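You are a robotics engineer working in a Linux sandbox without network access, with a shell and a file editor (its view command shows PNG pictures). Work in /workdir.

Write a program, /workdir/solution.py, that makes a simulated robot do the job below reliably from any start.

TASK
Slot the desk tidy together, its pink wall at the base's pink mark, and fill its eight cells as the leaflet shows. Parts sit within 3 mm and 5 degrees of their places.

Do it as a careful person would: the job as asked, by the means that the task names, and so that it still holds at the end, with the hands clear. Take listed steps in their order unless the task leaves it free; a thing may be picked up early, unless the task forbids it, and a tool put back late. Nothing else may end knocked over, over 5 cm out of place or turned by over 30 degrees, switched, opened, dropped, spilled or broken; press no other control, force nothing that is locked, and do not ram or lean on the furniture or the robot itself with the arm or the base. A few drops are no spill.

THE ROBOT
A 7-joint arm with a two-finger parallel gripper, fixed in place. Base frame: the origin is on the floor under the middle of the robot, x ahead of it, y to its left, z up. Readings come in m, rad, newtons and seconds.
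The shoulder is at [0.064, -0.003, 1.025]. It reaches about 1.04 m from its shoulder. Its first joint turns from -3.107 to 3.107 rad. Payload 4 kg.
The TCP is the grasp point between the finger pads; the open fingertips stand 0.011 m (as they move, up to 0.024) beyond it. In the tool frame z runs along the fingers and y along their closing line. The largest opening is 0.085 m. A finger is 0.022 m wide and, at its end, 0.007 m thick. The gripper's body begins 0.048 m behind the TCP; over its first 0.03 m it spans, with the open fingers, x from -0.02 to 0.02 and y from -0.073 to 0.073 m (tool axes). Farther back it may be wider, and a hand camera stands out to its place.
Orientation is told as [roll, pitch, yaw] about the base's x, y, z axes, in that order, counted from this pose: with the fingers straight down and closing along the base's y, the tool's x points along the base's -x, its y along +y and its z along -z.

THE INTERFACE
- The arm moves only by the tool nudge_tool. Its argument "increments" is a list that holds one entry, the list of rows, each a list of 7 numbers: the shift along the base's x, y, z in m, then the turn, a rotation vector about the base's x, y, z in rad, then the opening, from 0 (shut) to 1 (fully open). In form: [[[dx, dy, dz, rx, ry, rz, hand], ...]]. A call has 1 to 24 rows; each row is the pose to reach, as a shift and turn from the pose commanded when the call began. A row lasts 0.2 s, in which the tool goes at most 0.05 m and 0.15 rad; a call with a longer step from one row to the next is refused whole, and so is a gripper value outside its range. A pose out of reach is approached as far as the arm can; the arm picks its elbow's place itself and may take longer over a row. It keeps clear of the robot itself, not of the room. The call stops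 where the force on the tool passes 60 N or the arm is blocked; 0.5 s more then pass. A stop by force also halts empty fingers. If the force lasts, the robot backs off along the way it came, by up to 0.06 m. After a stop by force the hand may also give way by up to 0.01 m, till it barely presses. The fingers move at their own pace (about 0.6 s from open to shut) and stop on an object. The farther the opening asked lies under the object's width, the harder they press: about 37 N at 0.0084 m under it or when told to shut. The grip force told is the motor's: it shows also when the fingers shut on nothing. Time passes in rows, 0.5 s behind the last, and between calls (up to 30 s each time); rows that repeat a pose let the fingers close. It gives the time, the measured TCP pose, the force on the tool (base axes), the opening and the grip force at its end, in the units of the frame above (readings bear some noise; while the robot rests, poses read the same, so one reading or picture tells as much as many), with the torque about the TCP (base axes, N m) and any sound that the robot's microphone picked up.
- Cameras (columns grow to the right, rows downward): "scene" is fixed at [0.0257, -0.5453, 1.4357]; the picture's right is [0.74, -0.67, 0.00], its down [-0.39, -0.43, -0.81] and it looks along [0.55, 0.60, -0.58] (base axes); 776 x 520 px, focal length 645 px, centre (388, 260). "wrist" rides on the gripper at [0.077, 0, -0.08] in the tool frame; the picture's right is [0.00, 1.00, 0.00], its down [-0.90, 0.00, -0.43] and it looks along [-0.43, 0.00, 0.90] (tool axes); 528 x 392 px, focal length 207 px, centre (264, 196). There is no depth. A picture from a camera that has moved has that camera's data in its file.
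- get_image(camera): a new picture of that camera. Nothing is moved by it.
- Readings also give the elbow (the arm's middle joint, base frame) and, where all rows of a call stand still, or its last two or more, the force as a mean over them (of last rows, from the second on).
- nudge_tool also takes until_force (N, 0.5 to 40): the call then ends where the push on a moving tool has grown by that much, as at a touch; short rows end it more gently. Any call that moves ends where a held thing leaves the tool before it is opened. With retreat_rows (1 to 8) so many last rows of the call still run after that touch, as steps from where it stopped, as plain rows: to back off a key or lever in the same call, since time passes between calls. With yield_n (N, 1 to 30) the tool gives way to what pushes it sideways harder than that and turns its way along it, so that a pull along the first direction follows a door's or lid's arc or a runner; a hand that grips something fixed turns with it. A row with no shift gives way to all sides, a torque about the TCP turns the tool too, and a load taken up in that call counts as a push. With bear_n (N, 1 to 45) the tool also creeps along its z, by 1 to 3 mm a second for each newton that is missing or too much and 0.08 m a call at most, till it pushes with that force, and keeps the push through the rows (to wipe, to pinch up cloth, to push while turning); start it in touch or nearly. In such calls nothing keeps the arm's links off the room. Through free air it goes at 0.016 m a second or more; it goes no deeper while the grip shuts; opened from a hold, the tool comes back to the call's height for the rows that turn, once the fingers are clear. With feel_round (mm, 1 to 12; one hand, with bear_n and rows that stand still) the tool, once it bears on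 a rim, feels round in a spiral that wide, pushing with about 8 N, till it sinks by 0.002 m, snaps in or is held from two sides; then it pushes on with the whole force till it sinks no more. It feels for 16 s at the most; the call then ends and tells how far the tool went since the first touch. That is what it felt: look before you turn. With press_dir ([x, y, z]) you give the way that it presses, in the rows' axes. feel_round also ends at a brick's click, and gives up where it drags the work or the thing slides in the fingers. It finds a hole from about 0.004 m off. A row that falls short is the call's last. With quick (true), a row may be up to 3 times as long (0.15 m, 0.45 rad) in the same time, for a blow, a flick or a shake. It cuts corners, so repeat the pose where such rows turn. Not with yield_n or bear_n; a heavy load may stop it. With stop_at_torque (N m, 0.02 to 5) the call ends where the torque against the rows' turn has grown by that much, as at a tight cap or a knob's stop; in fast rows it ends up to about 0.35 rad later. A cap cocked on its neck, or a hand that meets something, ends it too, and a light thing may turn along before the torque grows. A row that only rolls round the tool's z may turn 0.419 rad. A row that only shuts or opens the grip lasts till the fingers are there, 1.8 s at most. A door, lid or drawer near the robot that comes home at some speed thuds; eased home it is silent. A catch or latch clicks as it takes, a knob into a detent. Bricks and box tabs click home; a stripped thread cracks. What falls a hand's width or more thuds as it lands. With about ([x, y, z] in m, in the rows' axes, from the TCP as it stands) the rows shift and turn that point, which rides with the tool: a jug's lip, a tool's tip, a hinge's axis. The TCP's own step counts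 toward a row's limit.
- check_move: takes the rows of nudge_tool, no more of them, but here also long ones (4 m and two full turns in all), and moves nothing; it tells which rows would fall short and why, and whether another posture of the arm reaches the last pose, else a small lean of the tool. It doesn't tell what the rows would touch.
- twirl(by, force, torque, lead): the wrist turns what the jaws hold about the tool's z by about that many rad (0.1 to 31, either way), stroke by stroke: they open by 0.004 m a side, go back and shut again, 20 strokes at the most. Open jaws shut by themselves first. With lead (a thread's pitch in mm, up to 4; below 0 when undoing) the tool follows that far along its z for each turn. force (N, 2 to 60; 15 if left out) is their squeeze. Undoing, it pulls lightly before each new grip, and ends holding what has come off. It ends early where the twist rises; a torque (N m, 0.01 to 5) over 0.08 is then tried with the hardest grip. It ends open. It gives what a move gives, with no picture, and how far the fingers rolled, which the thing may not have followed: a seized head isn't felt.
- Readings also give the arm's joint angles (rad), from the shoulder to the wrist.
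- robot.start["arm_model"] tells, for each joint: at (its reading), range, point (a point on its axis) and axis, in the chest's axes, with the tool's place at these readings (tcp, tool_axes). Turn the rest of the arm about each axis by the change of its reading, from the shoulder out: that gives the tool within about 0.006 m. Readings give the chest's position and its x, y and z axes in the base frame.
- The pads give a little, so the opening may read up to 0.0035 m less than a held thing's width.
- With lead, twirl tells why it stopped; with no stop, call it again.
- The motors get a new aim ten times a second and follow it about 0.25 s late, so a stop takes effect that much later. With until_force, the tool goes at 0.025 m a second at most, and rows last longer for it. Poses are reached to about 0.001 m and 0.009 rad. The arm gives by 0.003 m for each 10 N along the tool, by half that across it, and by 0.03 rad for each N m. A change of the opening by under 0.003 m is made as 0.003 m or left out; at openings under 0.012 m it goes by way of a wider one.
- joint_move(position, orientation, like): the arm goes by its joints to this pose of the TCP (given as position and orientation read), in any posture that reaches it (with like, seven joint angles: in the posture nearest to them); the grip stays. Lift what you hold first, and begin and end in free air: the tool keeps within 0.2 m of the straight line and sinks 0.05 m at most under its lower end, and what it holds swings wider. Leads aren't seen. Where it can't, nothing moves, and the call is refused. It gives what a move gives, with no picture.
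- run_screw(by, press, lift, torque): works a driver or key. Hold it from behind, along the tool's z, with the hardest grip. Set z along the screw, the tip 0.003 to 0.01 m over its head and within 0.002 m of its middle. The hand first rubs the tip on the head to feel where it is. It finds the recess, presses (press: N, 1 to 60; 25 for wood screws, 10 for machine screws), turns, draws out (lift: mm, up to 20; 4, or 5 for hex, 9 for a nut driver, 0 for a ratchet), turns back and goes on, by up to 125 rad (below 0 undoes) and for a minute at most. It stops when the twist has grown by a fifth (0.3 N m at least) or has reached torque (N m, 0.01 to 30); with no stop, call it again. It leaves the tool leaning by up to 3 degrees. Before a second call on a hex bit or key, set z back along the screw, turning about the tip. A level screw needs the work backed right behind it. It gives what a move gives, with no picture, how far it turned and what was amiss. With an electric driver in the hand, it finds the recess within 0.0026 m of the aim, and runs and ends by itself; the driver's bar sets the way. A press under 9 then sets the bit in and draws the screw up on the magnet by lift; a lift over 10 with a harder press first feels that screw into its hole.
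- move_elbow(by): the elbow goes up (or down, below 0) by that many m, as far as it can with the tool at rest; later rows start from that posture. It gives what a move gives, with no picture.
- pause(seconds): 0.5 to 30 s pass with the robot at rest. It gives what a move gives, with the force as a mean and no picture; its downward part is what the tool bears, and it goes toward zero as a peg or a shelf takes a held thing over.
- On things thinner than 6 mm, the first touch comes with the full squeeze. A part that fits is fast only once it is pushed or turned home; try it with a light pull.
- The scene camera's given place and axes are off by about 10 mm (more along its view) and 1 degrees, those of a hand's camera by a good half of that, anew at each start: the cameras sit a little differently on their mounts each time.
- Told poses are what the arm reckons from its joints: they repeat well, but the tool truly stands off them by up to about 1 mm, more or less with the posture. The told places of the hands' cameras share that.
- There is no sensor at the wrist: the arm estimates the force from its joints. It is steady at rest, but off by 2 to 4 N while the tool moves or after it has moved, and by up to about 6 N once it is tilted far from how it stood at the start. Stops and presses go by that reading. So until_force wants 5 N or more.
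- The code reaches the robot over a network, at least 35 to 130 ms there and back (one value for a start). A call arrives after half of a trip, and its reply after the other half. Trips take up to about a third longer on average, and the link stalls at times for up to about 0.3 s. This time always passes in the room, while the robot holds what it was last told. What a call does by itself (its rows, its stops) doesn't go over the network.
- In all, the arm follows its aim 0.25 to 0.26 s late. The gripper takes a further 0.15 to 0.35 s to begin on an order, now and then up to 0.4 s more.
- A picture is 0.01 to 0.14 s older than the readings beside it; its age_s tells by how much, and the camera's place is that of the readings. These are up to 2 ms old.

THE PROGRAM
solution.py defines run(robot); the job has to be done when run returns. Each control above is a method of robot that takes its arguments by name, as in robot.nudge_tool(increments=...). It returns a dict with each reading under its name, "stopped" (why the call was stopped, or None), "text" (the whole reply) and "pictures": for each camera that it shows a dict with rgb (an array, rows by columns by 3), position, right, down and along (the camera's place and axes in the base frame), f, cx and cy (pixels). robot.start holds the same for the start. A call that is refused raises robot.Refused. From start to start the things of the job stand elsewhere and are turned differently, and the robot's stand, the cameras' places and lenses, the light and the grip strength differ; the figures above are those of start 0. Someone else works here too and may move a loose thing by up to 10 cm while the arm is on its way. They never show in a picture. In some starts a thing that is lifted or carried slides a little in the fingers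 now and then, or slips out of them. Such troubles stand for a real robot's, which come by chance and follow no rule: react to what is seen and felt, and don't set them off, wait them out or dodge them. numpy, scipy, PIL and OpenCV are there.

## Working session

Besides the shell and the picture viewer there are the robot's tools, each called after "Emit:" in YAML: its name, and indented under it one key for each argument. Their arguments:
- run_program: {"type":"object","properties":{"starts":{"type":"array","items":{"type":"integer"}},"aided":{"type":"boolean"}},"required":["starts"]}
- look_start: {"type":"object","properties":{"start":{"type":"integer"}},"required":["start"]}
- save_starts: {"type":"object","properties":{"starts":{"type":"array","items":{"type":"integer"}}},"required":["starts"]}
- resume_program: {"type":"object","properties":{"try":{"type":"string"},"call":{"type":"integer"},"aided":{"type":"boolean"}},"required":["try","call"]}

Start 0 reads:
clock: 0.0
position: [0.3466, 0.3539, 1.0661]
orientation: [0.002, 0.0, 0.0]
contact_force: [0.0, 0.0, 0.0]
ft_torque: [0.0, 0.0, 0.0]
grip_width: 0.0851
grasp_force: 0.0
joint angles: [0.935, 0.347, 0.072, 1.367, -0.026, 1.428, 2.279]
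elbow: [0.1499, 0.1121, 1.4201]
chest position: [0.0, -0.0, 1.0247]
chest axes: [[1.0, 0.0004, 0.0], [-0.0004, 1.0, 0.0], [0.0, 0.0, 1.0]]
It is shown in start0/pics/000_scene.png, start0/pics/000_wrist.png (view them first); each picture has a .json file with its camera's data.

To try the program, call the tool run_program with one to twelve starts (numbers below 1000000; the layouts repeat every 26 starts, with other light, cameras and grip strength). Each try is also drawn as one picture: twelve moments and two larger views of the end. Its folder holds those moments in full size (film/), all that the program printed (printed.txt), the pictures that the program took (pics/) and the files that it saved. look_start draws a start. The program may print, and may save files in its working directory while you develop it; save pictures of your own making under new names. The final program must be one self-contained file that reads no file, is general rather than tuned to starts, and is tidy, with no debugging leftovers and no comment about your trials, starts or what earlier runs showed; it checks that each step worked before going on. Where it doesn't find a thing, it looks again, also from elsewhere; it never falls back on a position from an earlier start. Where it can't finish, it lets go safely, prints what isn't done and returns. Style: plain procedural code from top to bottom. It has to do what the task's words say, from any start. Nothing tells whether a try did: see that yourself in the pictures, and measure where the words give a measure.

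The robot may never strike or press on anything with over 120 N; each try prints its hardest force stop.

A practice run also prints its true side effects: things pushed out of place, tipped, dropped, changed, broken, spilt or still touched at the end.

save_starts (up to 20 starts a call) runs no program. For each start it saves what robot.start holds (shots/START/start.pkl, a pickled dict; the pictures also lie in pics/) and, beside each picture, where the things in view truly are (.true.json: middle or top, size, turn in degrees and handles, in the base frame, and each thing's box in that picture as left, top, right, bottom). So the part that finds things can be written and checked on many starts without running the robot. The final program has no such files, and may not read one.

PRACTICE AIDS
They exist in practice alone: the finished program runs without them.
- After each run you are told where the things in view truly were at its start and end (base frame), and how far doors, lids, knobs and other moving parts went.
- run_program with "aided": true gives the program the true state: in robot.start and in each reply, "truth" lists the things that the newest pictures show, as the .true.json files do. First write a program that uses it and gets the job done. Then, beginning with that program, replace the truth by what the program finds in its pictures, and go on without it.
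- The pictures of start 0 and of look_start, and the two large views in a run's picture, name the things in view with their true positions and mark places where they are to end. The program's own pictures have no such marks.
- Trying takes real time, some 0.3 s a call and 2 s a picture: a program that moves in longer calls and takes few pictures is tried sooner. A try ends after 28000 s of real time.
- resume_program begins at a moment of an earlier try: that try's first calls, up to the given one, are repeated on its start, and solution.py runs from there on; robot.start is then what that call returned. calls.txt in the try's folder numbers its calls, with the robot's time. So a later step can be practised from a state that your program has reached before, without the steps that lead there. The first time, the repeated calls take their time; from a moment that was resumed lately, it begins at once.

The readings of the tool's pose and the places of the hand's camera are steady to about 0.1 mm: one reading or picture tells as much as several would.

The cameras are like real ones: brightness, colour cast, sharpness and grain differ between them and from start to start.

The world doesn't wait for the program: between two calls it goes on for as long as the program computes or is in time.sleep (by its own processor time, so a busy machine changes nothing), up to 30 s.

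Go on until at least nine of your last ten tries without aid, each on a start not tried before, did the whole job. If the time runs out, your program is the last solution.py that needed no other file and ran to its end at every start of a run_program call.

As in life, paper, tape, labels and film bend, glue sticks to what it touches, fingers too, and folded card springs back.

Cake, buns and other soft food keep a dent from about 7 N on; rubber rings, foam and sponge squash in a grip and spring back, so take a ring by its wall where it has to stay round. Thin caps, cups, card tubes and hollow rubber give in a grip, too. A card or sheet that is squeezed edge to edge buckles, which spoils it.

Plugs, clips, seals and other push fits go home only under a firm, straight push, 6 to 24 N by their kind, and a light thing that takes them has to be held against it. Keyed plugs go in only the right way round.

```bash
cd /workdir; ls -laR . | head -50; cat start0/pics/*.json; nproc; free -g; python3 -V; pip list 2>/dev/null | head -50
```

```text
.:
total 16
drwxr-xr-x  4 agent agent 4096 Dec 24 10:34 .
drwxr-xr-x 22 root  root  4096 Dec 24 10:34 ..
drwxr-xr-x  2 agent agent 4096 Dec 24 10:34 pics
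drwxr-xr-x  3 agent agent 4096 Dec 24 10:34 start0

./pics:
total 8
drwxr-xr-x 2 agent agent 4096 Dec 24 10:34 .
drwxr-xr-x 4 agent agent 4096 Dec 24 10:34 ..

./start0:
total 12
drwxr-xr-x 3 agent agent 4096 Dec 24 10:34 .
drwxr-xr-x 4 agent agent 4096 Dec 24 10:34 ..
drwxr-xr-x 2 agent agent 4096 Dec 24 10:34 pics

./start0/pics:
total 912
drwxr-xr-x 2 agent agent   4096 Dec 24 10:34 .
drwxr-xr-x 3 agent agent   4096 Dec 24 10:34 ..
-rw-r--r-- 1 agent agent    198 Jan  1  1970 000_scene.json
-rw-r--r-- 1 agent agent 642216 Jan  1  1970 000_scene.png
-rw-r--r-- 1 agent agent    194 Jan  1  1970 000_wrist.json
-rw-r--r-- 1 agent agent 272338 Jan  1  1970 000_wrist.png
{"position": [0.0257, -0.5453, 1.4357], "right": [0.739, -0.6737, 0.0], "down": [-0.3936, -0.4318, -0.8116], "along": [0.5468, 0.5997, -0.5843], "f": 645.1, "cx": 388.0, "cy": 260.0, "age_s": 0.018}{"position": [0.269, 0.3525, 1.1446], "right": [-0.0012, 1.0, 0.0019], "down": [0.9035, 0.0003, 0.4285], "along": [0.4285, 0.0022, -0.9035], "f": 207.1, "cx": 264.0, "cy": 196.0, "age_s": 0.044}2
               total        used        free      shared  buff/cache   available
Mem:               3           0           3           0           0           3
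Swap:              0           0           0
Python 3.13.15
```

View /workdir/start0/pics/000_scene.png

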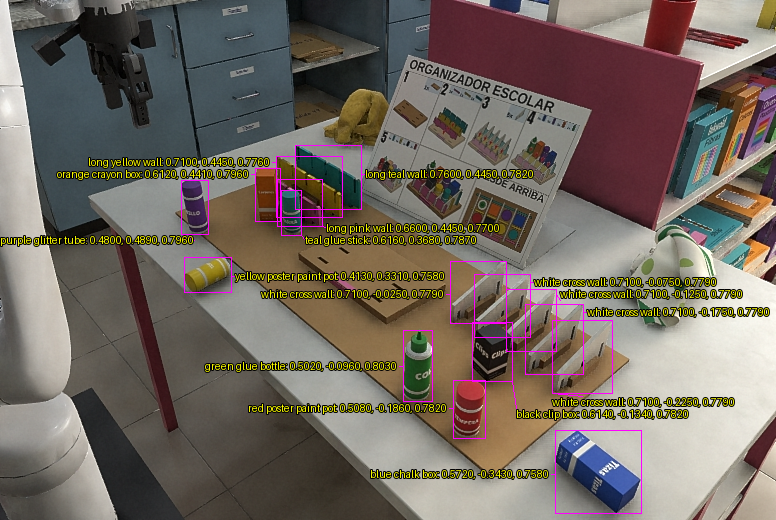

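View /workdir/start0/pics/000_wrist.png

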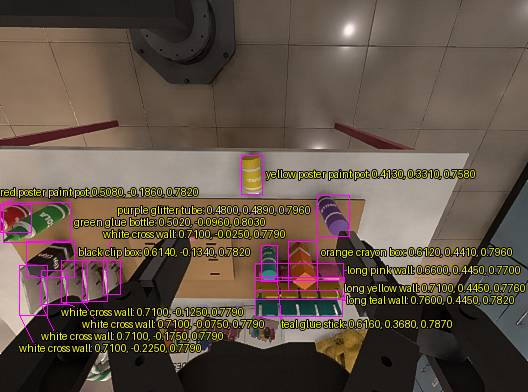

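Emit:
save_starts:
  starts: [0,1,2,3,4,5,6,7,8,9,10,11,12]

```text
shots/0: start.pkl, pics/000_scene.true.json, pics/000_wrist.true.json
shots/1: start.pkl, pics/000_scene.true.json, pics/000_wrist.true.json
shots/2: start.pkl, pics/000_scene.true.json, pics/000_wrist.true.json
shots/3: start.pkl, pics/000_scene.true.json, pics/000_wrist.true.json
shots/4: start.pkl, pics/000_scene.true.json, pics/000_wrist.true.json
shots/5: start.pkl, pics/000_scene.true.json, pics/000_wrist.true.json
shots/6: start.pkl, pics/000_scene.true.json, pics/000_wrist.true.json
shots/7: start.pkl, pics/000_scene.true.json, pics/000_wrist.true.json
shots/8: start.pkl, pics/000_scene.true.json, pics/000_wrist.true.json
shots/9: start.pkl, pics/000_scene.true.json, pics/000_wrist.true.json
shots/10: start.pkl, pics/000_scene.true.json, pics/000_wrist.true.json
shots/11: start.pkl, pics/000_scene.true.json, pics/000_wrist.true.json
shots/12: start.pkl, pics/000_scene.true.json, pics/000_wrist.true.json
```

```bash
cd /workdir; python3 -c "import numpy, scipy, cv2, PIL; print(numpy.__version__, scipy.__version__, cv2.__version__, PIL.__version__)"; python3 -c "import matplotlib; print(matplotlib.__version__)"; which gcc g++
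```

```text
2.3.5 1.16.1 4.12.0 12.3.0Traceback (most recent call last):
  File "<string>", line 1, in <module>
    import matplotlib; print(matplotlib.__version__)
    ^^^^^^^^^^^^^^^^^
ModuleNotFoundError: No module named 'matplotlib'
which: no gcc in (/usr/local/sbin:/usr/local/bin:/usr/sbin:/usr/bin:/sbin:/bin)
which: no g++ in (/usr/local/sbin:/usr/local/bin:/usr/sbin:/usr/bin:/sbin:/bin)
```

```bash
cd /workdir; ls -R shots/0; cat shots/0/pics/000_scene.true.json; echo; python3 -c "
import pickle
d=pickle.load(open('shots/0/start.pkl','rb'))
for k,v in d.items():
    if k=='pictures':
        for c,p in v.items(): print(c,{a:(b if a!='rgb' else b.shape) for a,b in p.items()})
    else: print(k,v)
"
```

```text
shots/0:
pics
start.pkl

shots/0/pics:
000_scene.json
000_scene.png
000_scene.true.json
000_wrist.json
000_wrist.png
000_wrist.true.json
{"time_s": 0.0, "things": [{"name": "long pink wall", "centre": [0.66, 0.445, 0.77], "size": [0.216, 0.006, 0.049], "yaw": -90.0, "tilt": 0, "foot_top_z": [0.746, 0.795], "box": [277, 179, 322, 226]}, {"name": "long yellow wall", "centre": [0.71, 0.445, 0.776], "size": [0.216, 0.006, 0.061], "yaw": -90.0, "tilt": 0, "foot_top_z": [0.746, 0.807], "box": [276, 156, 342, 217]}, {"name": "long teal wall", "centre": [0.76, 0.445, 0.782], "size": [0.216, 0.006, 0.073], "yaw": -90.0, "tilt": 0, "foot_top_z": [0.746, 0.819], "box": [295, 145, 361, 209]}, {"name": "white cross wall", "centre": [0.71, -0.025, 0.779], "size": [0.006, 0.12, 0.067], "yaw": -90.0, "tilt": 0, "foot_top_z": [0.746, 0.813], "box": [450, 261, 506, 323]}, {"name": "white cross wall", "centre": [0.71, -0.075, 0.779], "size": [0.006, 0.12, 0.067], "yaw": -90.0, "tilt": 0, "foot_top_z": [0.746, 0.813], "box": [474, 274, 530, 337]}, {"name": "white cross wall",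 "centre": [0.71, -0.125, 0.779], "size": [0.006, 0.12, 0.067], "yaw": -90.0, "tilt": 0, "foot_top_z": [0.746, 0.813], "box": [506, 289, 556, 351]}, {"name": "white cross wall", "centre": [0.71, -0.175, 0.779], "size": [0.006, 0.12, 0.067], "yaw": -90.0, "tilt": 0, "foot_top_z": [0.746, 0.813], "box": [525, 304, 583, 374]}, {"name": "white cross wall", "centre": [0.71, -0.225, 0.779], "size": [0.006, 0.12, 0.067], "yaw": -90.0, "tilt": 0, "foot_top_z": [0.746, 0.813], "box": [552, 320, 612, 393]}, {"name": "green glue bottle", "centre": [0.502, -0.096, 0.803], "size": [0.036, 0.036, 0.115], "yaw": -174.0, "tilt": 0, "foot_top_z": [0.746, 0.861], "box": [403, 330, 432, 401]}, {"name": "orange crayon box", "centre": [0.612, 0.441, 0.796], "size": [0.036, 0.036, 0.1], "yaw": -40.0, "tilt": 0, "foot_top_z": [0.746, 0.846], "box": [255, 168, 280, 221]}, {"name": "purple glitter tube", "centre": [0.48, 0.489, 0.796], "size": [0.036, 0.036, 0.1], "yaw": 120.0, "tilt": 0, "foot_top_z": [0.746, 0.846], "box": [181, 180, 208, 234]}, {"name": "blue chalk box", "centre": [0.572, -0.343, 0.758], "size": [0.036, 0.036, 0.094], "yaw": 86.0, "tilt": 90, "foot_top_z": [0.74, 0.776], "box": [555, 430, 641, 513]}, {"name": "red poster paint pot", "centre": [0.508, -0.186, 0.782], "size": [0.036, 0.036, 0.072], "yaw": 123.0, "tilt": 0, "foot_top_z": [0.746, 0.818], "box": [453, 380, 485, 438]}, {"name": "black clip box", "centre": [0.614, -0.134, 0.782], "size": [0.036, 0.036, 0.072], "yaw": -11.0, "tilt": 0, "foot_top_z": [0.746, 0.818], "box": [472, 322, 512, 381]}, {"name": "yellow poster paint pot", "centre": [0.413, 0.331, 0.758], "size": [0.036, 0.036, 0.072], "yaw": -85.0, "tilt": 89, "foot_top_z": [0.733, 0.782], "box": [184, 257, 231, 292]}, {"name": "teal glue stick", "centre": [0.616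, 0.368, 0.787], "size": [0.033, 0.033, 0.082], "yaw": 123.0, "tilt": 0, "foot_top_z": [0.746, 0.828], "box": [281, 190, 301, 235]}]}
stopped None
text clock: 0.0
position: [0.3466, 0.3539, 1.0661]
orientation: [0.002, 0.0, 0.0]
contact_force: [0.0, 0.0, 0.0]
ft_torque: [0.0, 0.0, 0.0]
grip_width: 0.0851
grasp_force: 0.0
joint angles: [0.935, 0.347, 0.072, 1.367, -0.026, 1.428, 2.279]
elbow: [0.1499, 0.1121, 1.4201]
chest position: [0.0, -0.0, 1.0247]
chest axes: [[1.0, 0.0004, 0.0], [-0.0004, 1.0, 0.0], [0.0, 0.0, 1.0]]
clock 0.0
position [0.3466, 0.3539, 1.0661]
orientation [0.002, 0.0, 0.0]
contact_force [0.0, 0.0, 0.0]
ft_torque [0.0, 0.0, 0.0]
grip_width 0.0851
grasp_force 0.0
joint angles [0.935, 0.347, 0.072, 1.367, -0.026, 1.428, 2.279]
elbow [0.1499, 0.1121, 1.4201]
chest position [0.0, -0.0, 1.0247]
chest axes [[1.0, 0.0004, 0.0], [-0.0004, 1.0, 0.0], [0.0, 0.0, 1.0]]
scene {'position': array([ 0.0257, -0.5453,  1.4357]), 'right': array([ 0.739 , -0.6737,  0.    ]), 'down': array([-0.3936, -0.4318, -0.8116]), 'along': array([ 0.5468,  0.5997, -0.5843]), 'f': 645.1, 'cx': 388.0, 'cy': 260.0, 'age_s': 0.018, 'rgb': (520, 776, 3)}
wrist {'position': array([0.269 , 0.3525, 1.1446]), 'right': array([-0.0012,  1.    ,  0.0019]), 'down': array([9.035e-01, 3.000e-04, 4.285e-01]), 'along': array([ 0.4285,  0.0022, -0.9035]), 'f': 207.1, 'cx': 264.0, 'cy': 196.0, 'age_s': 0.044, 'rgb': (392, 528, 3)}
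arm_model {'at': [0.9348, 0.34732, 0.07226, 1.36659, -0.02566, 1.42785, 2.2787], 'range': [[-3.05433, 3.05433], [-2.19911, 2.19911], [-3.05433, 3.05433], [0.03491, 2.53073], [-3.05433, 3.05433], [-2.04204, 2.04204], [-3.05433, 3.05433]], 'point': [[0.06, 0.0, -0.1284], [0.0643, -0.0032, 0.0], [0.112, 0.0506, 0.1978], [0.1497, 0.1124, 0.3955], [0.2789, 0.2733, 0.3658], [0.3469, 0.3531, 0.3508], [0.3468, 0.3534, 0.1833]], 'axis': [[0.0, 0.0, 1.0], [-0.8045, 0.594, 0.0], [-0.2022, -0.2738, -0.9403], [-0.762, 0.6471, -0.0246], [-0.6434, -0.7523, 0.1417], [-0.7599, 0.6501, 0.0008], [0.0001, -0.001, 1.0]], 'slides': [False, False, False, False, False, False, False], 'tcp': [0.3468, 0.3535, 0.0413], 'tool_axes': [[-1.0, -0.0003, 0.0001], [-0.0003, 1.0, 0.001], [-0.0001, 0.001, -1.0]]}
```

Emit:
save_starts:
  starts: [13,14,15,16,17,18,19,20,21,22,23,24,25]

```text
shots/13: start.pkl, pics/000_scene.true.json, pics/000_wrist.true.json
shots/14: start.pkl, pics/000_scene.true.json, pics/000_wrist.true.json
shots/15: start.pkl, pics/000_scene.true.json, pics/000_wrist.true.json
shots/16: start.pkl, pics/000_scene.true.json, pics/000_wrist.true.json
shots/17: start.pkl, pics/000_scene.true.json, pics/000_wrist.true.json
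shots/18: start.pkl, pics/000_scene.true.json, pics/000_wrist.true.json
shots/19: start.pkl, pics/000_scene.true.json, pics/000_wrist.true.json
shots/20: start.pkl, pics/000_scene.true.json, pics/000_wrist.true.json
shots/21: start.pkl, pics/000_scene.true.json, pics/000_wrist.true.json
shots/22: start.pkl, pics/000_scene.true.json, pics/000_wrist.true.json
shots/23: start.pkl, pics/000_scene.true.json, pics/000_wrist.true.json
shots/24: start.pkl, pics/000_scene.true.json, pics/000_wrist.true.json
shots/25: start.pkl, pics/000_scene.true.json, pics/000_wrist.true.json
```

```bash
cd /workdir; mkdir -p v; python3 -c "
from PIL import Image
im=Image.open('shots/0/pics/000_scene.png'); print(im.size)
im.crop((160,40,660,470)).resize((1500,1290),Image.LANCZOS).save('v/a.png')
"
```

```text
(776, 520)
```

View /workdir/v/a.png

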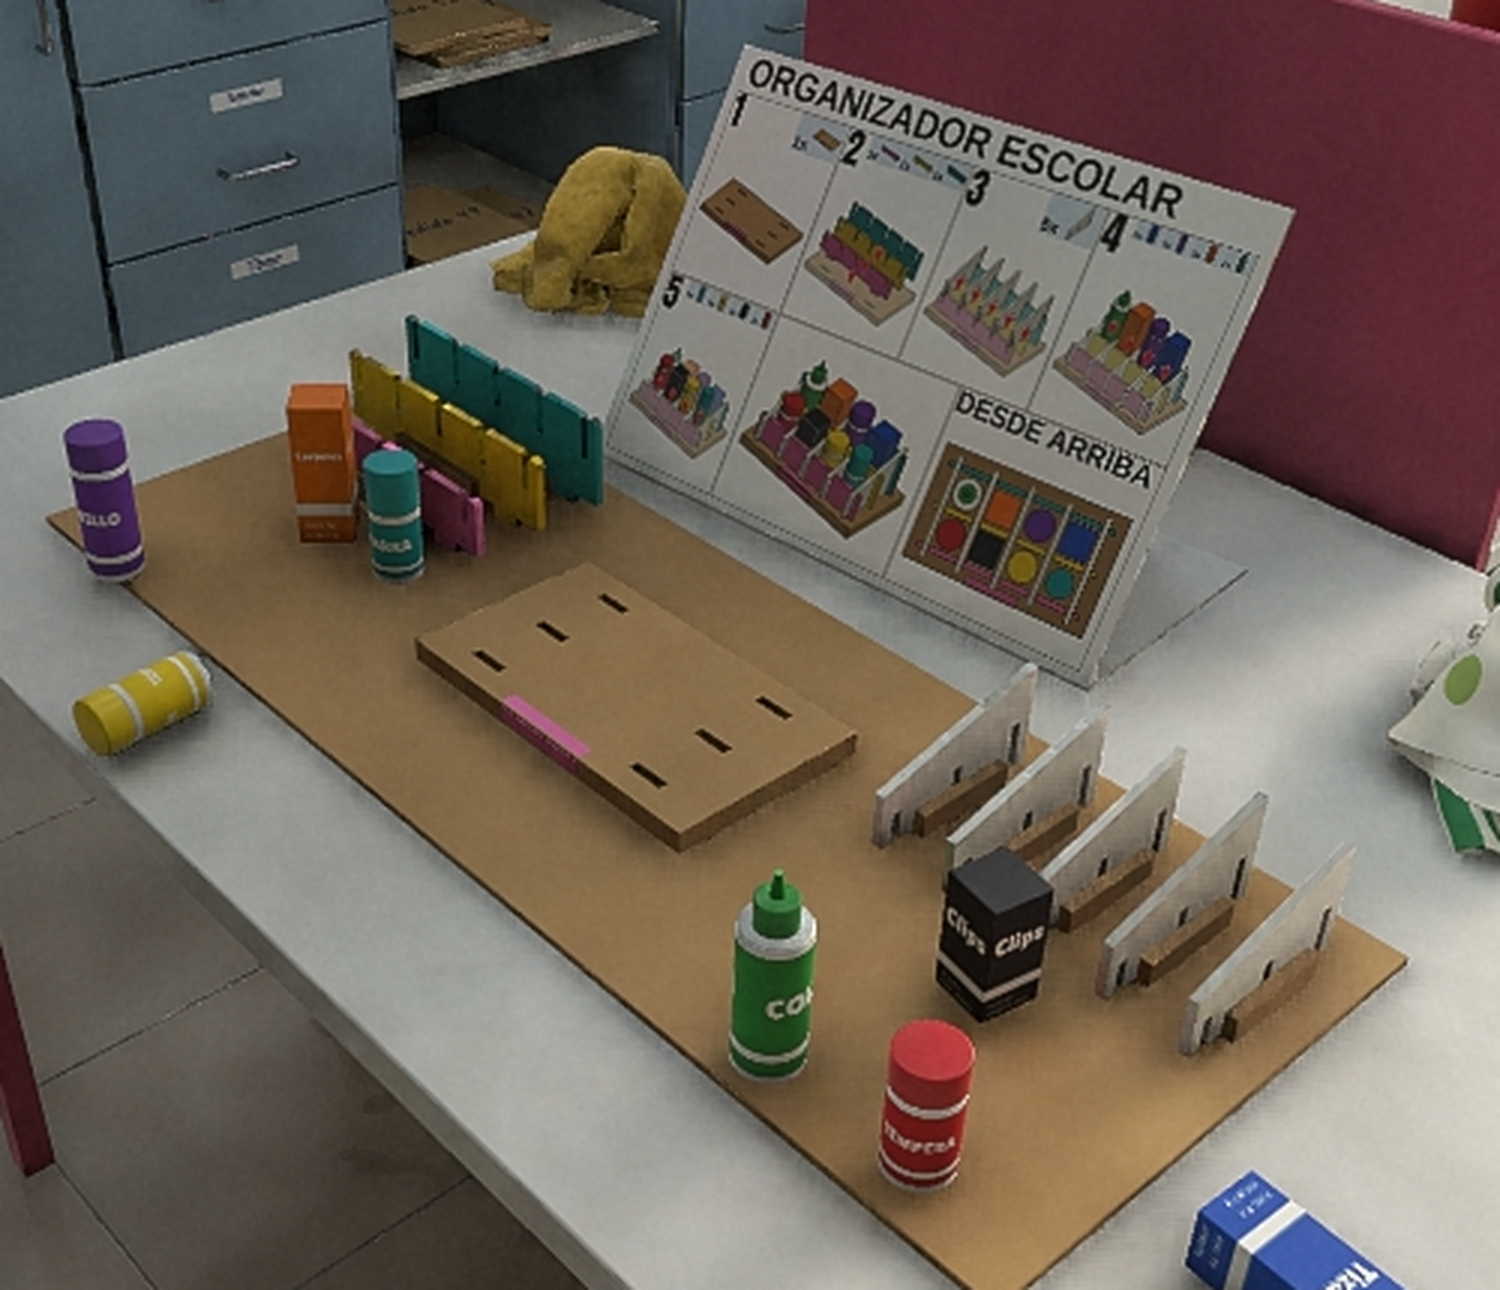

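```bash
cd /workdir; python3 -c "
from PIL import Image, ImageDraw
for g in range(5):
    W=Image.new('RGB',(776*2,520*3))
    for i in range(6):
        s=g*6+i+1
        if s>25: break
        im=Image.open(f'shots/{s}/pics/000_scene.png').convert('RGB'); ImageDraw.Draw(im).text((5,5),str(s),fill='yellow')
        W.paste(im,((i%2)*776,(i//2)*520))
    W.save(f'v/g{g}.png')
"
python3 -c "
import json,pickle
for s in range(26):
    d=pickle.load(open(f'shots/{s}/start.pkl','rb'))
    T={}
    for c in ('scene','wrist'):
        for t in json.load(open(f'shots/{s}/pics/000_{c}.true.json'))['things']:
            T[(t['name'],tuple(t['centre']))]=t
    print('==',s,d['position'],d['orientation'],d['chest position'],d['scene']['position'],d['scene']['f'],d['wrist']['f'])
    if s<6:
      for t in T.values(): print('   ',t['name'],t['centre'],t['size'],t['yaw'],t['tilt'],t['foot_top_z'])
"
```

```text
Traceback (most recent call last):
  File "<string>", line 9, in <module>
    print('==',s,d['position'],d['orientation'],d['chest position'],d['scene']['position'],d['scene']['f'],d['wrist']['f'])
                                                                    ~^^^^^^^^^
KeyError: 'scene'
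```

View /workdir/v/g0.png

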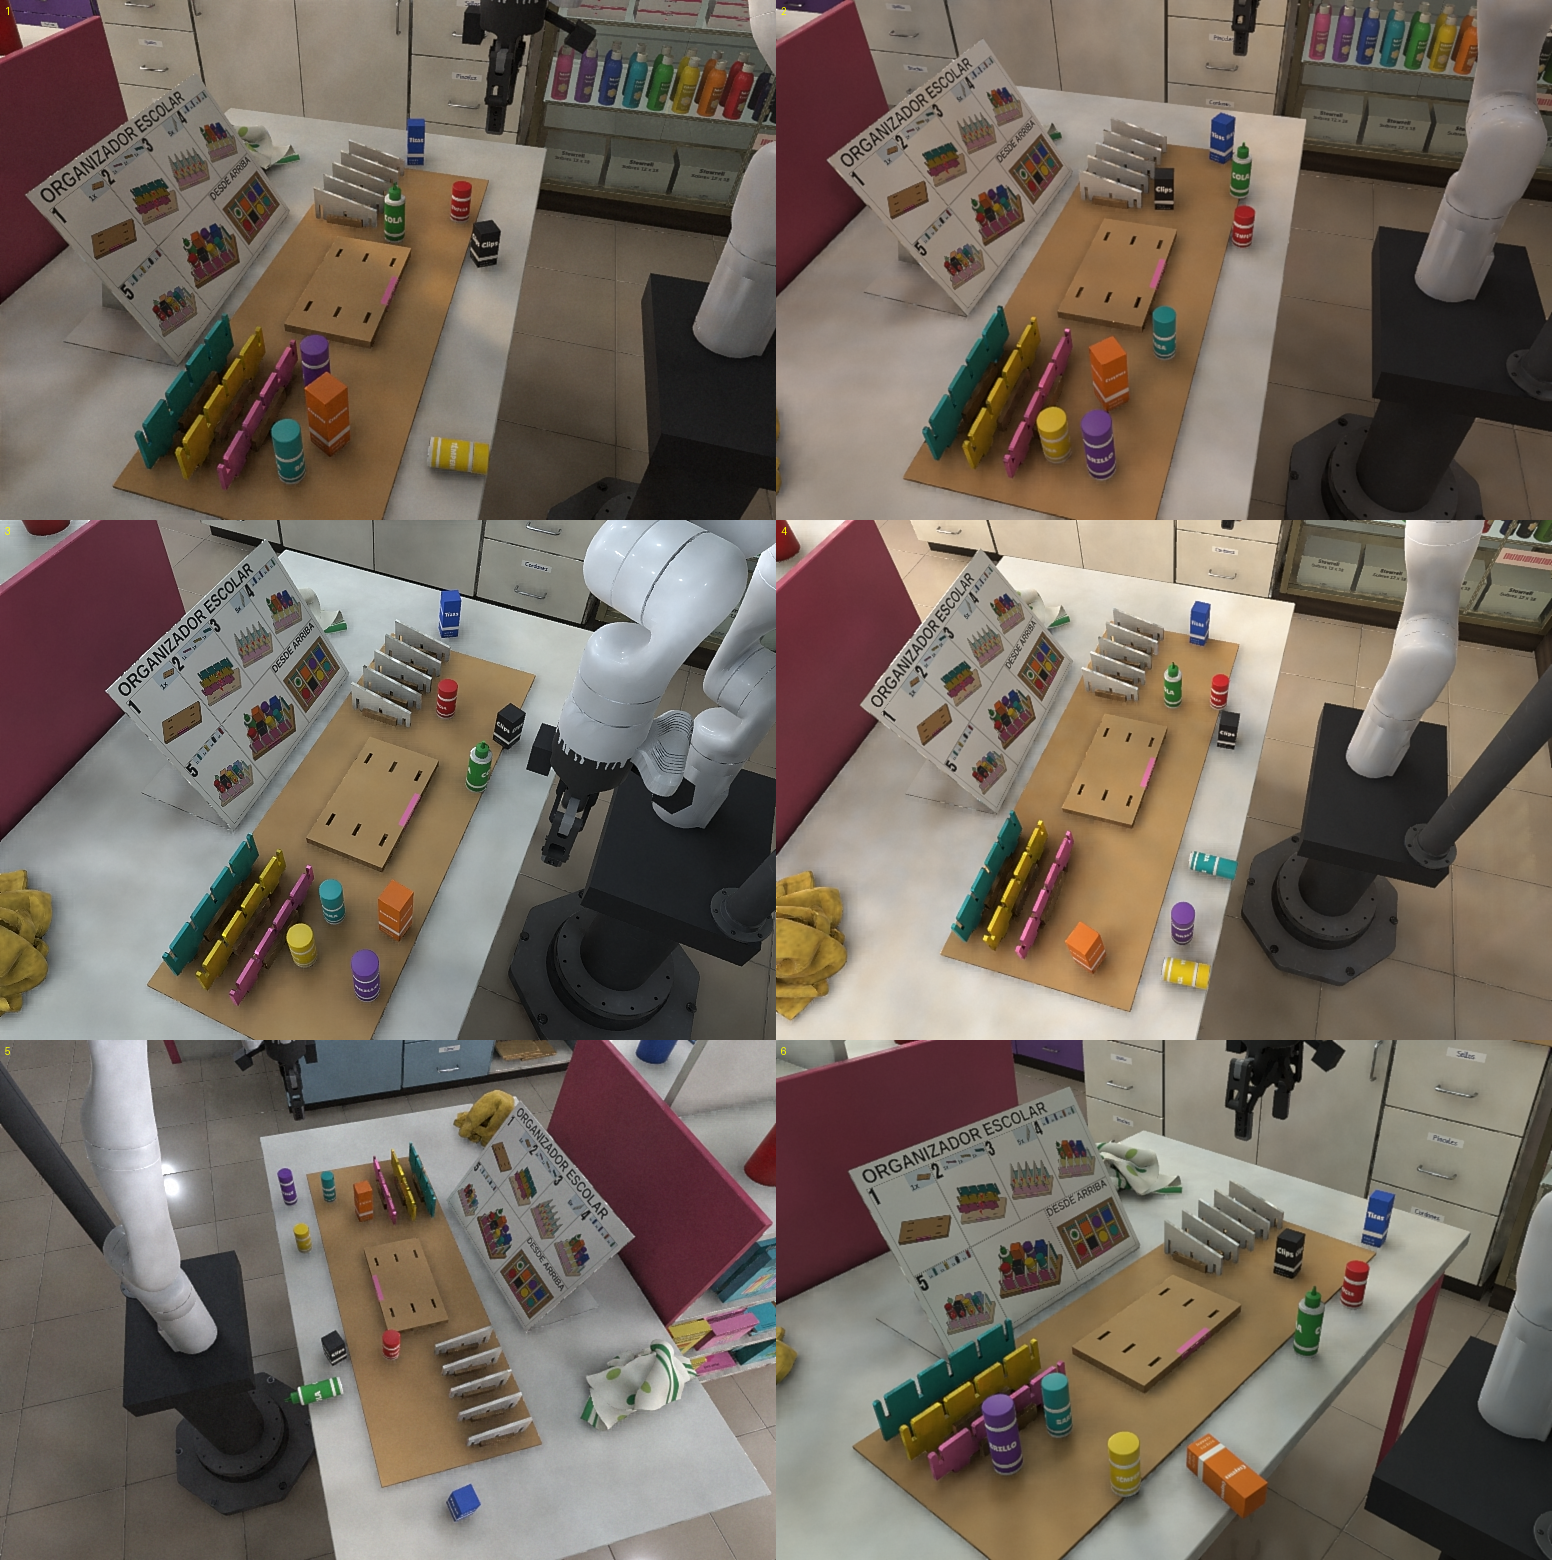

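```bash
cd /workdir; python3 -c "
import json,pickle
for s in range(26):
    d=pickle.load(open(f'shots/{s}/start.pkl','rb'))
    P=d['pictures']
    T={}
    for c in ('scene','wrist'):
        for t in json.load(open(f'shots/{s}/pics/000_{c}.true.json'))['things']:
            T[(t['name'],tuple(t['centre']))]=t
    print('==',s,d['position'],d['orientation'],d['chest position'],P['scene']['position'],P['scene']['f'],P['wrist']['f'],P['scene']['rgb'].shape,P['wrist']['rgb'].shape)
    w=[t for t in T.values() if 'pink wall' in t['name'] or 'teal wall' in t['name']]+[t for t in T.values() if 'cross' in t['name']][:1]
    print('   ',' | '.join(f\"{t['name'][5:10]} {t['centre']} {t['yaw']}\" for t in w))
    print('   ',' | '.join(f\"{t['name'].split()[0]} {t['centre'][0]},{t['centre'][1]},{t['centre'][2]} y{t['yaw']:.0f} t{t['tilt']}\" for t in T.values() if 'wall' not in t['name']))
"
```

```text
== 0 [0.3466, 0.3539, 1.0661] [0.002, 0.0, 0.0] [0.0, -0.0, 1.0247] [ 0.0257 -0.5453  1.4357] 645.1 207.1 (520, 776, 3) (392, 528, 3)
    pink  [0.66, 0.445, 0.77] -90.0 | teal  [0.76, 0.445, 0.782] -90.0 |  cros [0.71, -0.025, 0.779] -90.0
    green 0.502,-0.096,0.803 y-174 t0 | orange 0.612,0.441,0.796 y-40 t0 | purple 0.48,0.489,0.796 y120 t0 | blue 0.572,-0.343,0.758 y86 t90 | red 0.508,-0.186,0.782 y123 t0 | black 0.614,-0.134,0.782 y-11 t0 | yellow 0.413,0.331,0.758 y-85 t89 | teal 0.616,0.368,0.787 y123 t0
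== 1 [0.4322, 0.0457, 1.0799] [-0.002, -0.002, 0.0] [0.0001, -0.0, 1.0248] [0.3693 0.7996 1.4132] 631.3 207.1 (520, 776, 3) (392, 528, 3)
    pink  [0.66, 0.345, 0.77] -90.0 | teal  [0.76, 0.345, 0.782] -90.0 |  cros [0.71, -0.125, 0.779] -90.0
    green 0.609,-0.103,0.803 y-179 t0 | orange 0.568,0.348,0.796 y-26 t0 | purple 0.607,0.286,0.796 y73 t0 | blue 0.645,-0.404,0.787 y-74 t0 | red 0.507,-0.199,0.782 y177 t0 | black 0.443,-0.087,0.776 y33 t0 | yellow 0.408,0.333,0.758 y-83 t89 | teal 0.596,0.405,0.787 y102 t0
== 2 [0.4398, -0.134, 1.0687] [0.0, 0.0, 0.002] [-0.0, -0.0001, 1.0249] [0.3333 0.8401 1.4635] 630.7 207.1 (520, 776, 3) (392, 528, 3)
    pink  [0.61, 0.395, 0.77] -90.0 | teal  [0.71, 0.395, 0.782] -90.0 |  cros [0.66, -0.075, 0.779] -90.0
    green 0.428,-0.165,0.803 y-175 t0 | orange 0.527,0.353,0.796 y46 t0 | purple 0.507,0.459,0.796 y-159 t0 | blue 0.484,-0.28,0.793 y-112 t0 | red 0.402,-0.023,0.776 y19 t0 | black 0.561,-0.095,0.782 y12 t0 | yellow 0.569,0.45,0.782 y146 t0 | teal 0.475,0.258,0.787 y-38 t0
== 3 [0.2368, 0.3482, 1.0545] [0.0, 0.0, 0.002] [0.0001, 0.0001, 1.0249] [0.2447 0.7741 1.6261] 628.2 207.1 (520, 776, 3) (392, 528, 3)
    pink  [0.56, 0.495, 0.77] -90.0 | teal  [0.66, 0.495, 0.782] -90.0 |  cros [0.61, 0.025, 0.779] -90.0
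    green 0.391,0.104,0.803 y-89 t0 | orange 0.411,0.404,0.796 y171 t0 | purple 0.408,0.507,0.796 y29 t0 | blue 0.587,-0.268,0.787 y-148 t0 | red 0.503,-0.036,0.782 y-38 t0 | black 0.376,-0.018,0.782 y-22 t0 | yellow 0.511,0.5,0.782 y-47 t0 | teal 0.502,0.425,0.787 y172 t0
== 4 [0.4121, -0.2036, 1.0945] [0.0, 0.0, 0.002] [0.0, -0.0001, 1.0248] [0.272  0.7384 1.6106] 543.0 207.1 (520, 776, 3) (392, 528, 3)
    pink  [0.56, 0.445, 0.77] -90.0 | teal  [0.66, 0.445, 0.782] -90.0 |  cros [0.61, -0.025, 0.779] -90.0
    green 0.477,-0.04,0.803 y144 t0 | orange 0.459,0.521,0.796 y73 t0 | purple 0.33,0.444,0.79 y-143 t0 | blue 0.47,-0.248,0.793 y-95 t0 | red 0.382,-0.061,0.782 y143 t0 | black 0.343,0.03,0.776 y-177 t0 | yellow 0.308,0.505,0.758 y91 t89 | teal 0.308,0.316,0.756 y89 t89
== 5 [0.3738, 0.2944, 1.0657] [0.0, 0.0, 0.0] [0.0002, 0.0001, 1.0247] [ 0.3336 -0.5864  1.6767] 487.6 207.1 (520, 776, 3) (392, 528, 3)
    pink  [0.56, 0.295, 0.77] -90.0 | teal  [0.66, 0.295, 0.782] -90.0 |  cros [0.61, -0.175, 0.779] -90.0
    green 0.286,-0.202,0.758 y93 t90 | orange 0.494,0.244,0.796 y7 t0 | purple 0.32,0.344,0.79 y-22 t0 | blue 0.502,-0.478,0.787 y-83 t0 | red 0.461,-0.15,0.782 y-143 t0 | black 0.346,-0.125,0.776 y19 t0 | yellow 0.331,0.181,0.776 y-113 t0 | teal 0.421,0.323,0.787 y164 t0
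== 6 [0.4564, 0.0413, 1.0634] [-0.002, -0.002, 0.0] [-0.0001, -0.0002, 1.0248] [0.0085 0.8322 1.4171] 714.3 207.1 (520, 776, 3) (392, 528, 3)
    pink  [0.56, 0.445, 0.77] -90.0 | teal  [0.66, 0.445, 0.782] -90.0 |  cros [0.61, -0.025, 0.779] -90.0
    green 0.343,0.056,0.797 y-64 t0 | orange 0.296,0.337,0.758 y-103 t90 | purple 0.517,0.479,0.796 y42 t0 | blue 0.4,-0.301,0.787 y-84 t0 | red 0.344,-0.096,0.776 y-33 t0 | black 0.469,-0.106,0.782 y-175 t0 | yellow 0.384,0.415,0.782 y66 t0 | teal 0.51,0.398,0.787 y97 t0
== 7 [0.2847, 0.3608, 1.0606] [0.0, 0.0, -0.002] [0.0002, 0.0, 1.0249] [ 0.0958 -0.3522  1.6991] 669.4 207.1 (520, 776, 3) (392, 528, 3)
    pink  [0.66, 0.395, 0.77] -90.0 | teal  [0.76, 0.395, 0.782] -90.0 |  cros [0.71, -0.075, 0.779] -90.0
    green 0.44,-0.141,0.797 y-69 t0 | orange 0.534,0.403,0.796 y-122 t0 | purple 0.545,0.335,0.796 y-3 t0 | blue 0.635,-0.385,0.758 y-73 t90 | red 0.421,-0.044,0.758 y-97 t89 | black 0.613,-0.049,0.782 y-30 t0 | yellow 0.484,0.32,0.782 y-31 t0 | teal 0.477,0.472,0.787 y17 t0
== 8 [0.517, 0.0184, 1.0318] [0.0, -0.002, -0.002] [0.0001, -0.0, 1.0248] [-0.166   0.932   1.6677] 714.3 207.1 (520, 776, 3) (392, 528, 3)
    pink  [0.66, 0.445, 0.77] -90.0 | teal  [0.76, 0.445, 0.782] -90.0 |  cros [0.71, -0.025, 0.779] -90.0
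    green 0.612,-0.124,0.803 y-113 t0 | orange 0.584,0.416,0.796 y-136 t0 | purple 0.488,0.444,0.796 y114 t0 | blue 0.591,-0.319,0.787 y-5 t0 | red 0.416,0.082,0.758 y86 t89 | black 0.461,-0.025,0.78 y-141 t11 | yellow 0.597,0.343,0.782 y68 t0 | teal 0.445,0.544,0.781 y-133 t0
== 9 [0.4647, 0.1578, 1.0567] [0.0, 0.0, 0.002] [-0.0, -0.0, 1.0247] [0.2333 0.7661 1.571 ] 506.8 207.1 (520, 776, 3) (392, 528, 3)
    pink  [0.66, 0.445, 0.77] -90.0 | teal  [0.76, 0.445, 0.782] -90.0 |  cros [0.71, -0.025, 0.779] -90.0
    green 0.49,-0.049,0.803 y105 t0 | orange 0.419,0.541,0.758 y58 t90 | purple 0.548,0.379,0.796 y8 t0 | blue 0.513,-0.208,0.793 y115 t0 | red 0.478,-0.113,0.782 y-178 t0 | black 0.577,-0.164,0.782 y59 t0 | yellow 0.612,0.372,0.782 y116 t0 | teal 0.415,0.352,0.756 y89 t89
== 10 [0.4573, 0.2502, 1.0573] [0.0, 0.0, 0.0] [-0.0, 0.0002, 1.0249] [ 0.175  -0.6453  1.3908] 687.2 207.1 (520, 776, 3) (392, 528, 3)
    pink  [0.66, 0.345, 0.77] -90.0 | teal  [0.76, 0.345, 0.782] -90.0 |  cros [0.71, -0.125, 0.779] -90.0
    green 0.585,-0.197,0.803 y178 t0 | orange 0.498,0.424,0.796 y-153 t0 | purple 0.482,0.339,0.796 y-78 t0 | blue 0.614,-0.309,0.793 y-164 t0 | red 0.599,-0.104,0.782 y77 t0 | black 0.466,-0.183,0.781 y-138 t13 | yellow 0.621,0.238,0.782 y-4 t0 | teal 0.426,0.244,0.781 y176 t0
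== 11 [0.5042, -0.2026, 0.9862] [-0.002, -0.002, -0.002] [0.0001, -0.0, 1.0247] [-0.2289  1.1903  2.0182] 714.3 207.1 (520, 776, 3) (392, 528, 3)
    pink  [0.56, 0.395, 0.77] -90.0 | teal  [0.66, 0.395, 0.782] -90.0 |  cros [0.61, -0.075, 0.779] -90.0
    green 0.498,-0.081,0.803 y-31 t0 | orange 0.445,0.407,0.796 y-74 t0 | purple 0.343,0.388,0.79 y180 t0 | blue 0.549,-0.375,0.787 y-22 t0 | red 0.381,-0.188,0.782 y131 t0 | black 0.399,-0.087,0.782 y75 t0 | yellow 0.464,0.274,0.782 y-115 t0 | teal 0.351,0.267,0.781 y-104 t0
== 12 [0.4258, 0.3307, 1.0654] [0.003, 0.002, -0.004] [0.0001, -0.0, 1.0246] [ 0.3087 -0.637   1.5023] 517.2 207.1 (520, 776, 3) (392, 528, 3)
    pink  [0.61, 0.345, 0.77] -90.0 | teal  [0.71, 0.345, 0.782] -90.0 |  cros [0.66, -0.125, 0.779] -90.0
    green 0.391,-0.096,0.797 y-25 t0 | orange 0.355,0.258,0.758 y-103 t90 | purple 0.427,0.356,0.796 y-95 t0 | blue 0.357,-0.32,0.758 y-169 t90 | red 0.442,-0.023,0.782 y-87 t0 | black 0.433,-0.18,0.782 y170 t0 | yellow 0.534,0.293,0.782 y21 t0 | teal 0.477,0.219,0.787 y-166 t0
== 13 [0.2998, 0.3547, 1.0264] [0.002, 0.0, 0.0] [-0.0, 0.0001, 1.0249] [-0.0936 -0.7605  2.1897] 714.3 207.1 (520, 776, 3) (392, 528, 3)
    pink  [0.61, 0.395, 0.77] -90.0 | teal  [0.71, 0.395, 0.782] -90.0 |  cros [0.66, -0.075, 0.779] -90.0
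    green 0.529,-0.206,0.803 y36 t0 | orange 0.484,0.313,0.796 y85 t0 | purple 0.369,0.402,0.758 y88 t90 | blue 0.439,-0.243,0.793 y32 t0 | red 0.562,-0.075,0.782 y117 t0 | black 0.439,-0.093,0.782 y171 t0 | yellow 0.553,0.269,0.782 y-54 t0 | teal 0.371,0.307,0.781 y15 t0
== 14 [0.4344, -0.2502, 1.0719] [-0.002, -0.002, 0.002] [0.0, 0.0001, 1.0248] [0.0944 0.9936 1.6938] 714.3 207.1 (520, 776, 3) (392, 528, 3)
    pink  [0.61, 0.345, 0.77] -90.0 | teal  [0.71, 0.345, 0.782] -90.0 |  cros [0.66, -0.125, 0.779] -90.0
    green 0.4,-0.288,0.797 y180 t0 | orange 0.364,0.261,0.758 y-32 t90 | purple 0.441,0.314,0.796 y-20 t0 | blue 0.441,-0.355,0.793 y41 t0 | red 0.395,-0.211,0.776 y19 t0 | black 0.561,-0.156,0.782 y-79 t0 | yellow 0.489,0.42,0.782 y-81 t0 | teal 0.525,0.279,0.787 y44 t0
== 15 [0.5387, -0.0751, 1.019] [0.0, -0.002, 0.0] [0.0, 0.0001, 1.025] [0.1404 0.5992 1.6456] 626.1 207.1 (520, 776, 3) (392, 528, 3)
    pink  [0.61, 0.445, 0.77] -90.0 | teal  [0.71, 0.445, 0.782] -90.0 |  cros [0.66, -0.025, 0.779] -90.0
    green 0.335,0.041,0.758 y-91 t90 | orange 0.561,0.464,0.796 y155 t0 | purple 0.433,0.505,0.796 y-36 t0 | blue 0.448,-0.234,0.793 y-76 t0 | red 0.433,-0.158,0.782 y26 t0 | black 0.454,-0.019,0.782 y43 t0 | yellow 0.451,0.389,0.782 y-170 t0 | teal 0.534,0.34,0.787 y134 t0
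== 16 [0.338, 0.3691, 1.0212] [0.002, -0.002, 0.0] [0.0001, 0.0, 1.0248] [ 0.2933 -0.645   1.4607] 588.6 207.1 (520, 776, 3) (392, 528, 3)
    pink  [0.61, 0.395, 0.77] -90.0 | teal  [0.71, 0.395, 0.782] -90.0 |  cros [0.66, -0.075, 0.779] -90.0
    green 0.436,0.001,0.803 y-21 t0 | orange 0.378,0.395,0.79 y81 t0 | purple 0.486,0.423,0.796 y92 t0 | blue 0.438,-0.277,0.793 y-108 t0 | red 0.456,-0.164,0.782 y32 t0 | black 0.4,-0.087,0.779 y-15 t10 | yellow 0.506,0.316,0.782 y27 t0 | teal 0.373,0.291,0.781 y5 t0
== 17 [0.358, 0.3408, 0.9909] [0.0, 0.0, 0.0] [-0.0001, 0.0, 1.0247] [0.2686 0.7471 1.6012] 589.3 207.1 (520, 776, 3) (392, 528, 3)
    pink  [0.61, 0.445, 0.77] -90.0 | teal  [0.71, 0.445, 0.782] -90.0 |  cros [0.66, -0.025, 0.779] -90.0
    orange 0.432,0.448,0.796 y-35 t0 | purple 0.478,0.36,0.796 y139 t0 | blue 0.647,-0.286,0.79 y-47 t8 | red 0.526,-0.019,0.782 y44 t0 | black 0.564,-0.185,0.782 y-169 t0 | yellow 0.444,0.514,0.782 y84 t0 | teal 0.532,0.417,0.787 y3 t0 | desk 0.585,0.16,0.753 y-90 t0
== 18 [0.2891, 0.3584, 1.0432] [0.002, 0.0, 0.0] [0.0002, -0.0, 1.0249] [-0.0637 -0.9878  1.5666] 714.3 207.1 (520, 776, 3) (392, 528, 3)
    pink  [0.56, 0.395, 0.77] -90.0 | teal  [0.66, 0.395, 0.782] -90.0 |  cros [0.61, -0.075, 0.779] -90.0
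    green 0.445,-0.096,0.803 y-111 t0 | orange 0.501,0.416,0.796 y9 t0 | purple 0.315,0.474,0.758 y91 t90 | blue 0.535,-0.369,0.787 y-120 t0 | red 0.347,-0.239,0.776 y-6 t0 | black 0.383,-0.007,0.782 y177 t0 | yellow 0.382,0.341,0.782 y-50 t0 | teal 0.509,0.298,0.787 y89 t0
== 19 [0.4676, -0.277, 1.0206] [0.0, -0.002, 0.001] [-0.0001, -0.0, 1.0248] [0.363  0.826  1.4039] 579.3 207.1 (520, 776, 3) (392, 528, 3)
    pink  [0.66, 0.345, 0.77] -90.0 | teal  [0.76, 0.345, 0.782] -90.0 |  cros [0.71, -0.125, 0.779] -90.0
    green 0.524,-0.249,0.803 y-4 t0 | orange 0.438,0.326,0.79 y-37 t0 | purple 0.609,0.317,0.796 y-40 t0 | blue 0.615,-0.422,0.787 y13 t0 | red 0.457,-0.132,0.776 y-59 t0 | black 0.588,-0.271,0.782 y151 t0 | yellow 0.411,0.428,0.758 y-90 t89 | teal 0.555,0.224,0.787 y77 t0
== 20 [0.4501, 0.0934, 1.0943] [0.0, 0.0, 0.0] [0.0, -0.0001, 1.0246] [ 0.2192 -0.6369  1.6668] 549.0 207.1 (520, 776, 3) (392, 528, 3)
    pink  [0.56, 0.295, 0.77] -90.0 | teal  [0.66, 0.295, 0.782] -90.0 |  cros [0.61, -0.175, 0.779] -90.0
    green 0.386,-0.155,0.803 y14 t0 | orange 0.523,0.178,0.796 y-176 t0 | purple 0.34,0.223,0.79 y-62 t0 | blue 0.406,-0.464,0.787 y-167 t0 | red 0.341,-0.09,0.776 y45 t0 | black 0.421,-0.273,0.782 y-169 t0 | yellow 0.517,0.324,0.782 y-159 t0 | teal 0.381,0.359,0.787 y71 t0
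== 21 [0.3298, 0.3061, 1.0063] [0.0, 0.0, 0.0] [-0.0001, -0.0002, 1.0246] [-0.0473 -0.5031  1.3977] 714.3 207.1 (520, 776, 3) (392, 528, 3)
    pink  [0.66, 0.345, 0.77] -90.0 | teal  [0.76, 0.345, 0.782] -90.0 |  cros [0.71, -0.125, 0.779] -90.0
    green 0.392,-0.119,0.758 y93 t90 | orange 0.488,0.297,0.796 y46 t0 | purple 0.601,0.422,0.796 y-40 t0 | blue 0.57,-0.302,0.793 y-73 t0 | red 0.444,-0.25,0.776 y45 t0 | black 0.594,-0.147,0.782 y-92 t0 | yellow 0.621,0.274,0.782 y80 t0 | teal 0.575,0.216,0.787 y-10 t0
== 22 [0.4577, 0.1226, 1.0925] [0.0, 0.002, 0.0] [-0.0, -0.0001, 1.0248] [-0.0592  0.5551  1.5455] 701.1 207.1 (520, 776, 3) (392, 528, 3)
    pink  [0.56, 0.345, 0.77] -90.0 | teal  [0.66, 0.345, 0.782] -90.0 |  cros [0.61, -0.125, 0.779] -90.0
    green 0.377,-0.06,0.803 y52 t0 | orange 0.384,0.265,0.796 y-156 t0 | purple 0.507,0.291,0.796 y-149 t0 | blue 0.566,-0.419,0.787 y114 t0 | red 0.423,-0.145,0.782 y87 t0 | black 0.507,-0.284,0.782 y-117 t0 | yellow 0.429,0.425,0.782 y83 t0 | teal 0.349,0.333,0.781 y-37 t0
== 23 [0.5437, 0.0094, 1.0011] [0.0, 0.0, 0.001] [-0.0001, 0.0001, 1.0248] [0.3227 0.73   1.549 ] 607.2 207.1 (520, 776, 3) (392, 528, 3)
    pink  [0.66, 0.395, 0.77] -90.0 | teal  [0.76, 0.395, 0.782] -90.0 |  cros [0.71, -0.075, 0.779] -90.0
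    green 0.589,-0.144,0.803 y169 t0 | orange 0.621,0.374,0.796 y-84 t0 | purple 0.506,0.451,0.796 y140 t0 | blue 0.401,-0.279,0.758 y-112 t90 | red 0.507,-0.148,0.782 y-111 t0 | black 0.461,-0.223,0.78 y162 t12 | yellow 0.613,0.266,0.782 y-111 t0 | teal 0.484,0.274,0.787 y33 t0
== 24 [0.2567, 0.3814, 1.0482] [0.0, 0.0, 0.0] [0.0, -0.0, 1.0249] [0.438  0.9626 1.385 ] 635.1 207.1 (520, 776, 3) (392, 528, 3)
    pink  [0.66, 0.445, 0.77] -90.0 | teal  [0.76, 0.445, 0.782] -90.0 |  cros [0.71, -0.025, 0.779] -90.0
    green 0.488,-0.186,0.803 y-163 t0 | orange 0.436,0.437,0.79 y-96 t0 | purple 0.608,0.477,0.796 y154 t0 | blue 0.607,-0.202,0.793 y176 t0 | red 0.521,-0.068,0.782 y88 t0 | black 0.601,-0.127,0.782 y-62 t0 | yellow 0.605,0.415,0.782 y-23 t0 | teal 0.499,0.338,0.787 y-169 t0
== 25 [0.3996, -0.291, 1.0094] [0.0, 0.0, 0.002] [0.0001, -0.0, 1.0247] [0.0133 0.6118 1.5557] 669.0 207.1 (520, 776, 3) (392, 528, 3)
    pink  [0.56, 0.345, 0.77] -90.0 | teal  [0.66, 0.345, 0.782] -90.0 |  cros [0.61, -0.125, 0.779] -90.0
    green 0.503,-0.257,0.803 y-176 t0 | orange 0.506,0.397,0.796 y140 t0 | purple 0.383,0.403,0.796 y14 t0 | blue 0.427,-0.424,0.787 y98 t0 | red 0.345,-0.214,0.776 y10 t0 | black 0.448,-0.151,0.782 y-123 t0 | yellow 0.385,0.341,0.782 y171 t0 | teal 0.306,0.243,0.756 y89 t89
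```

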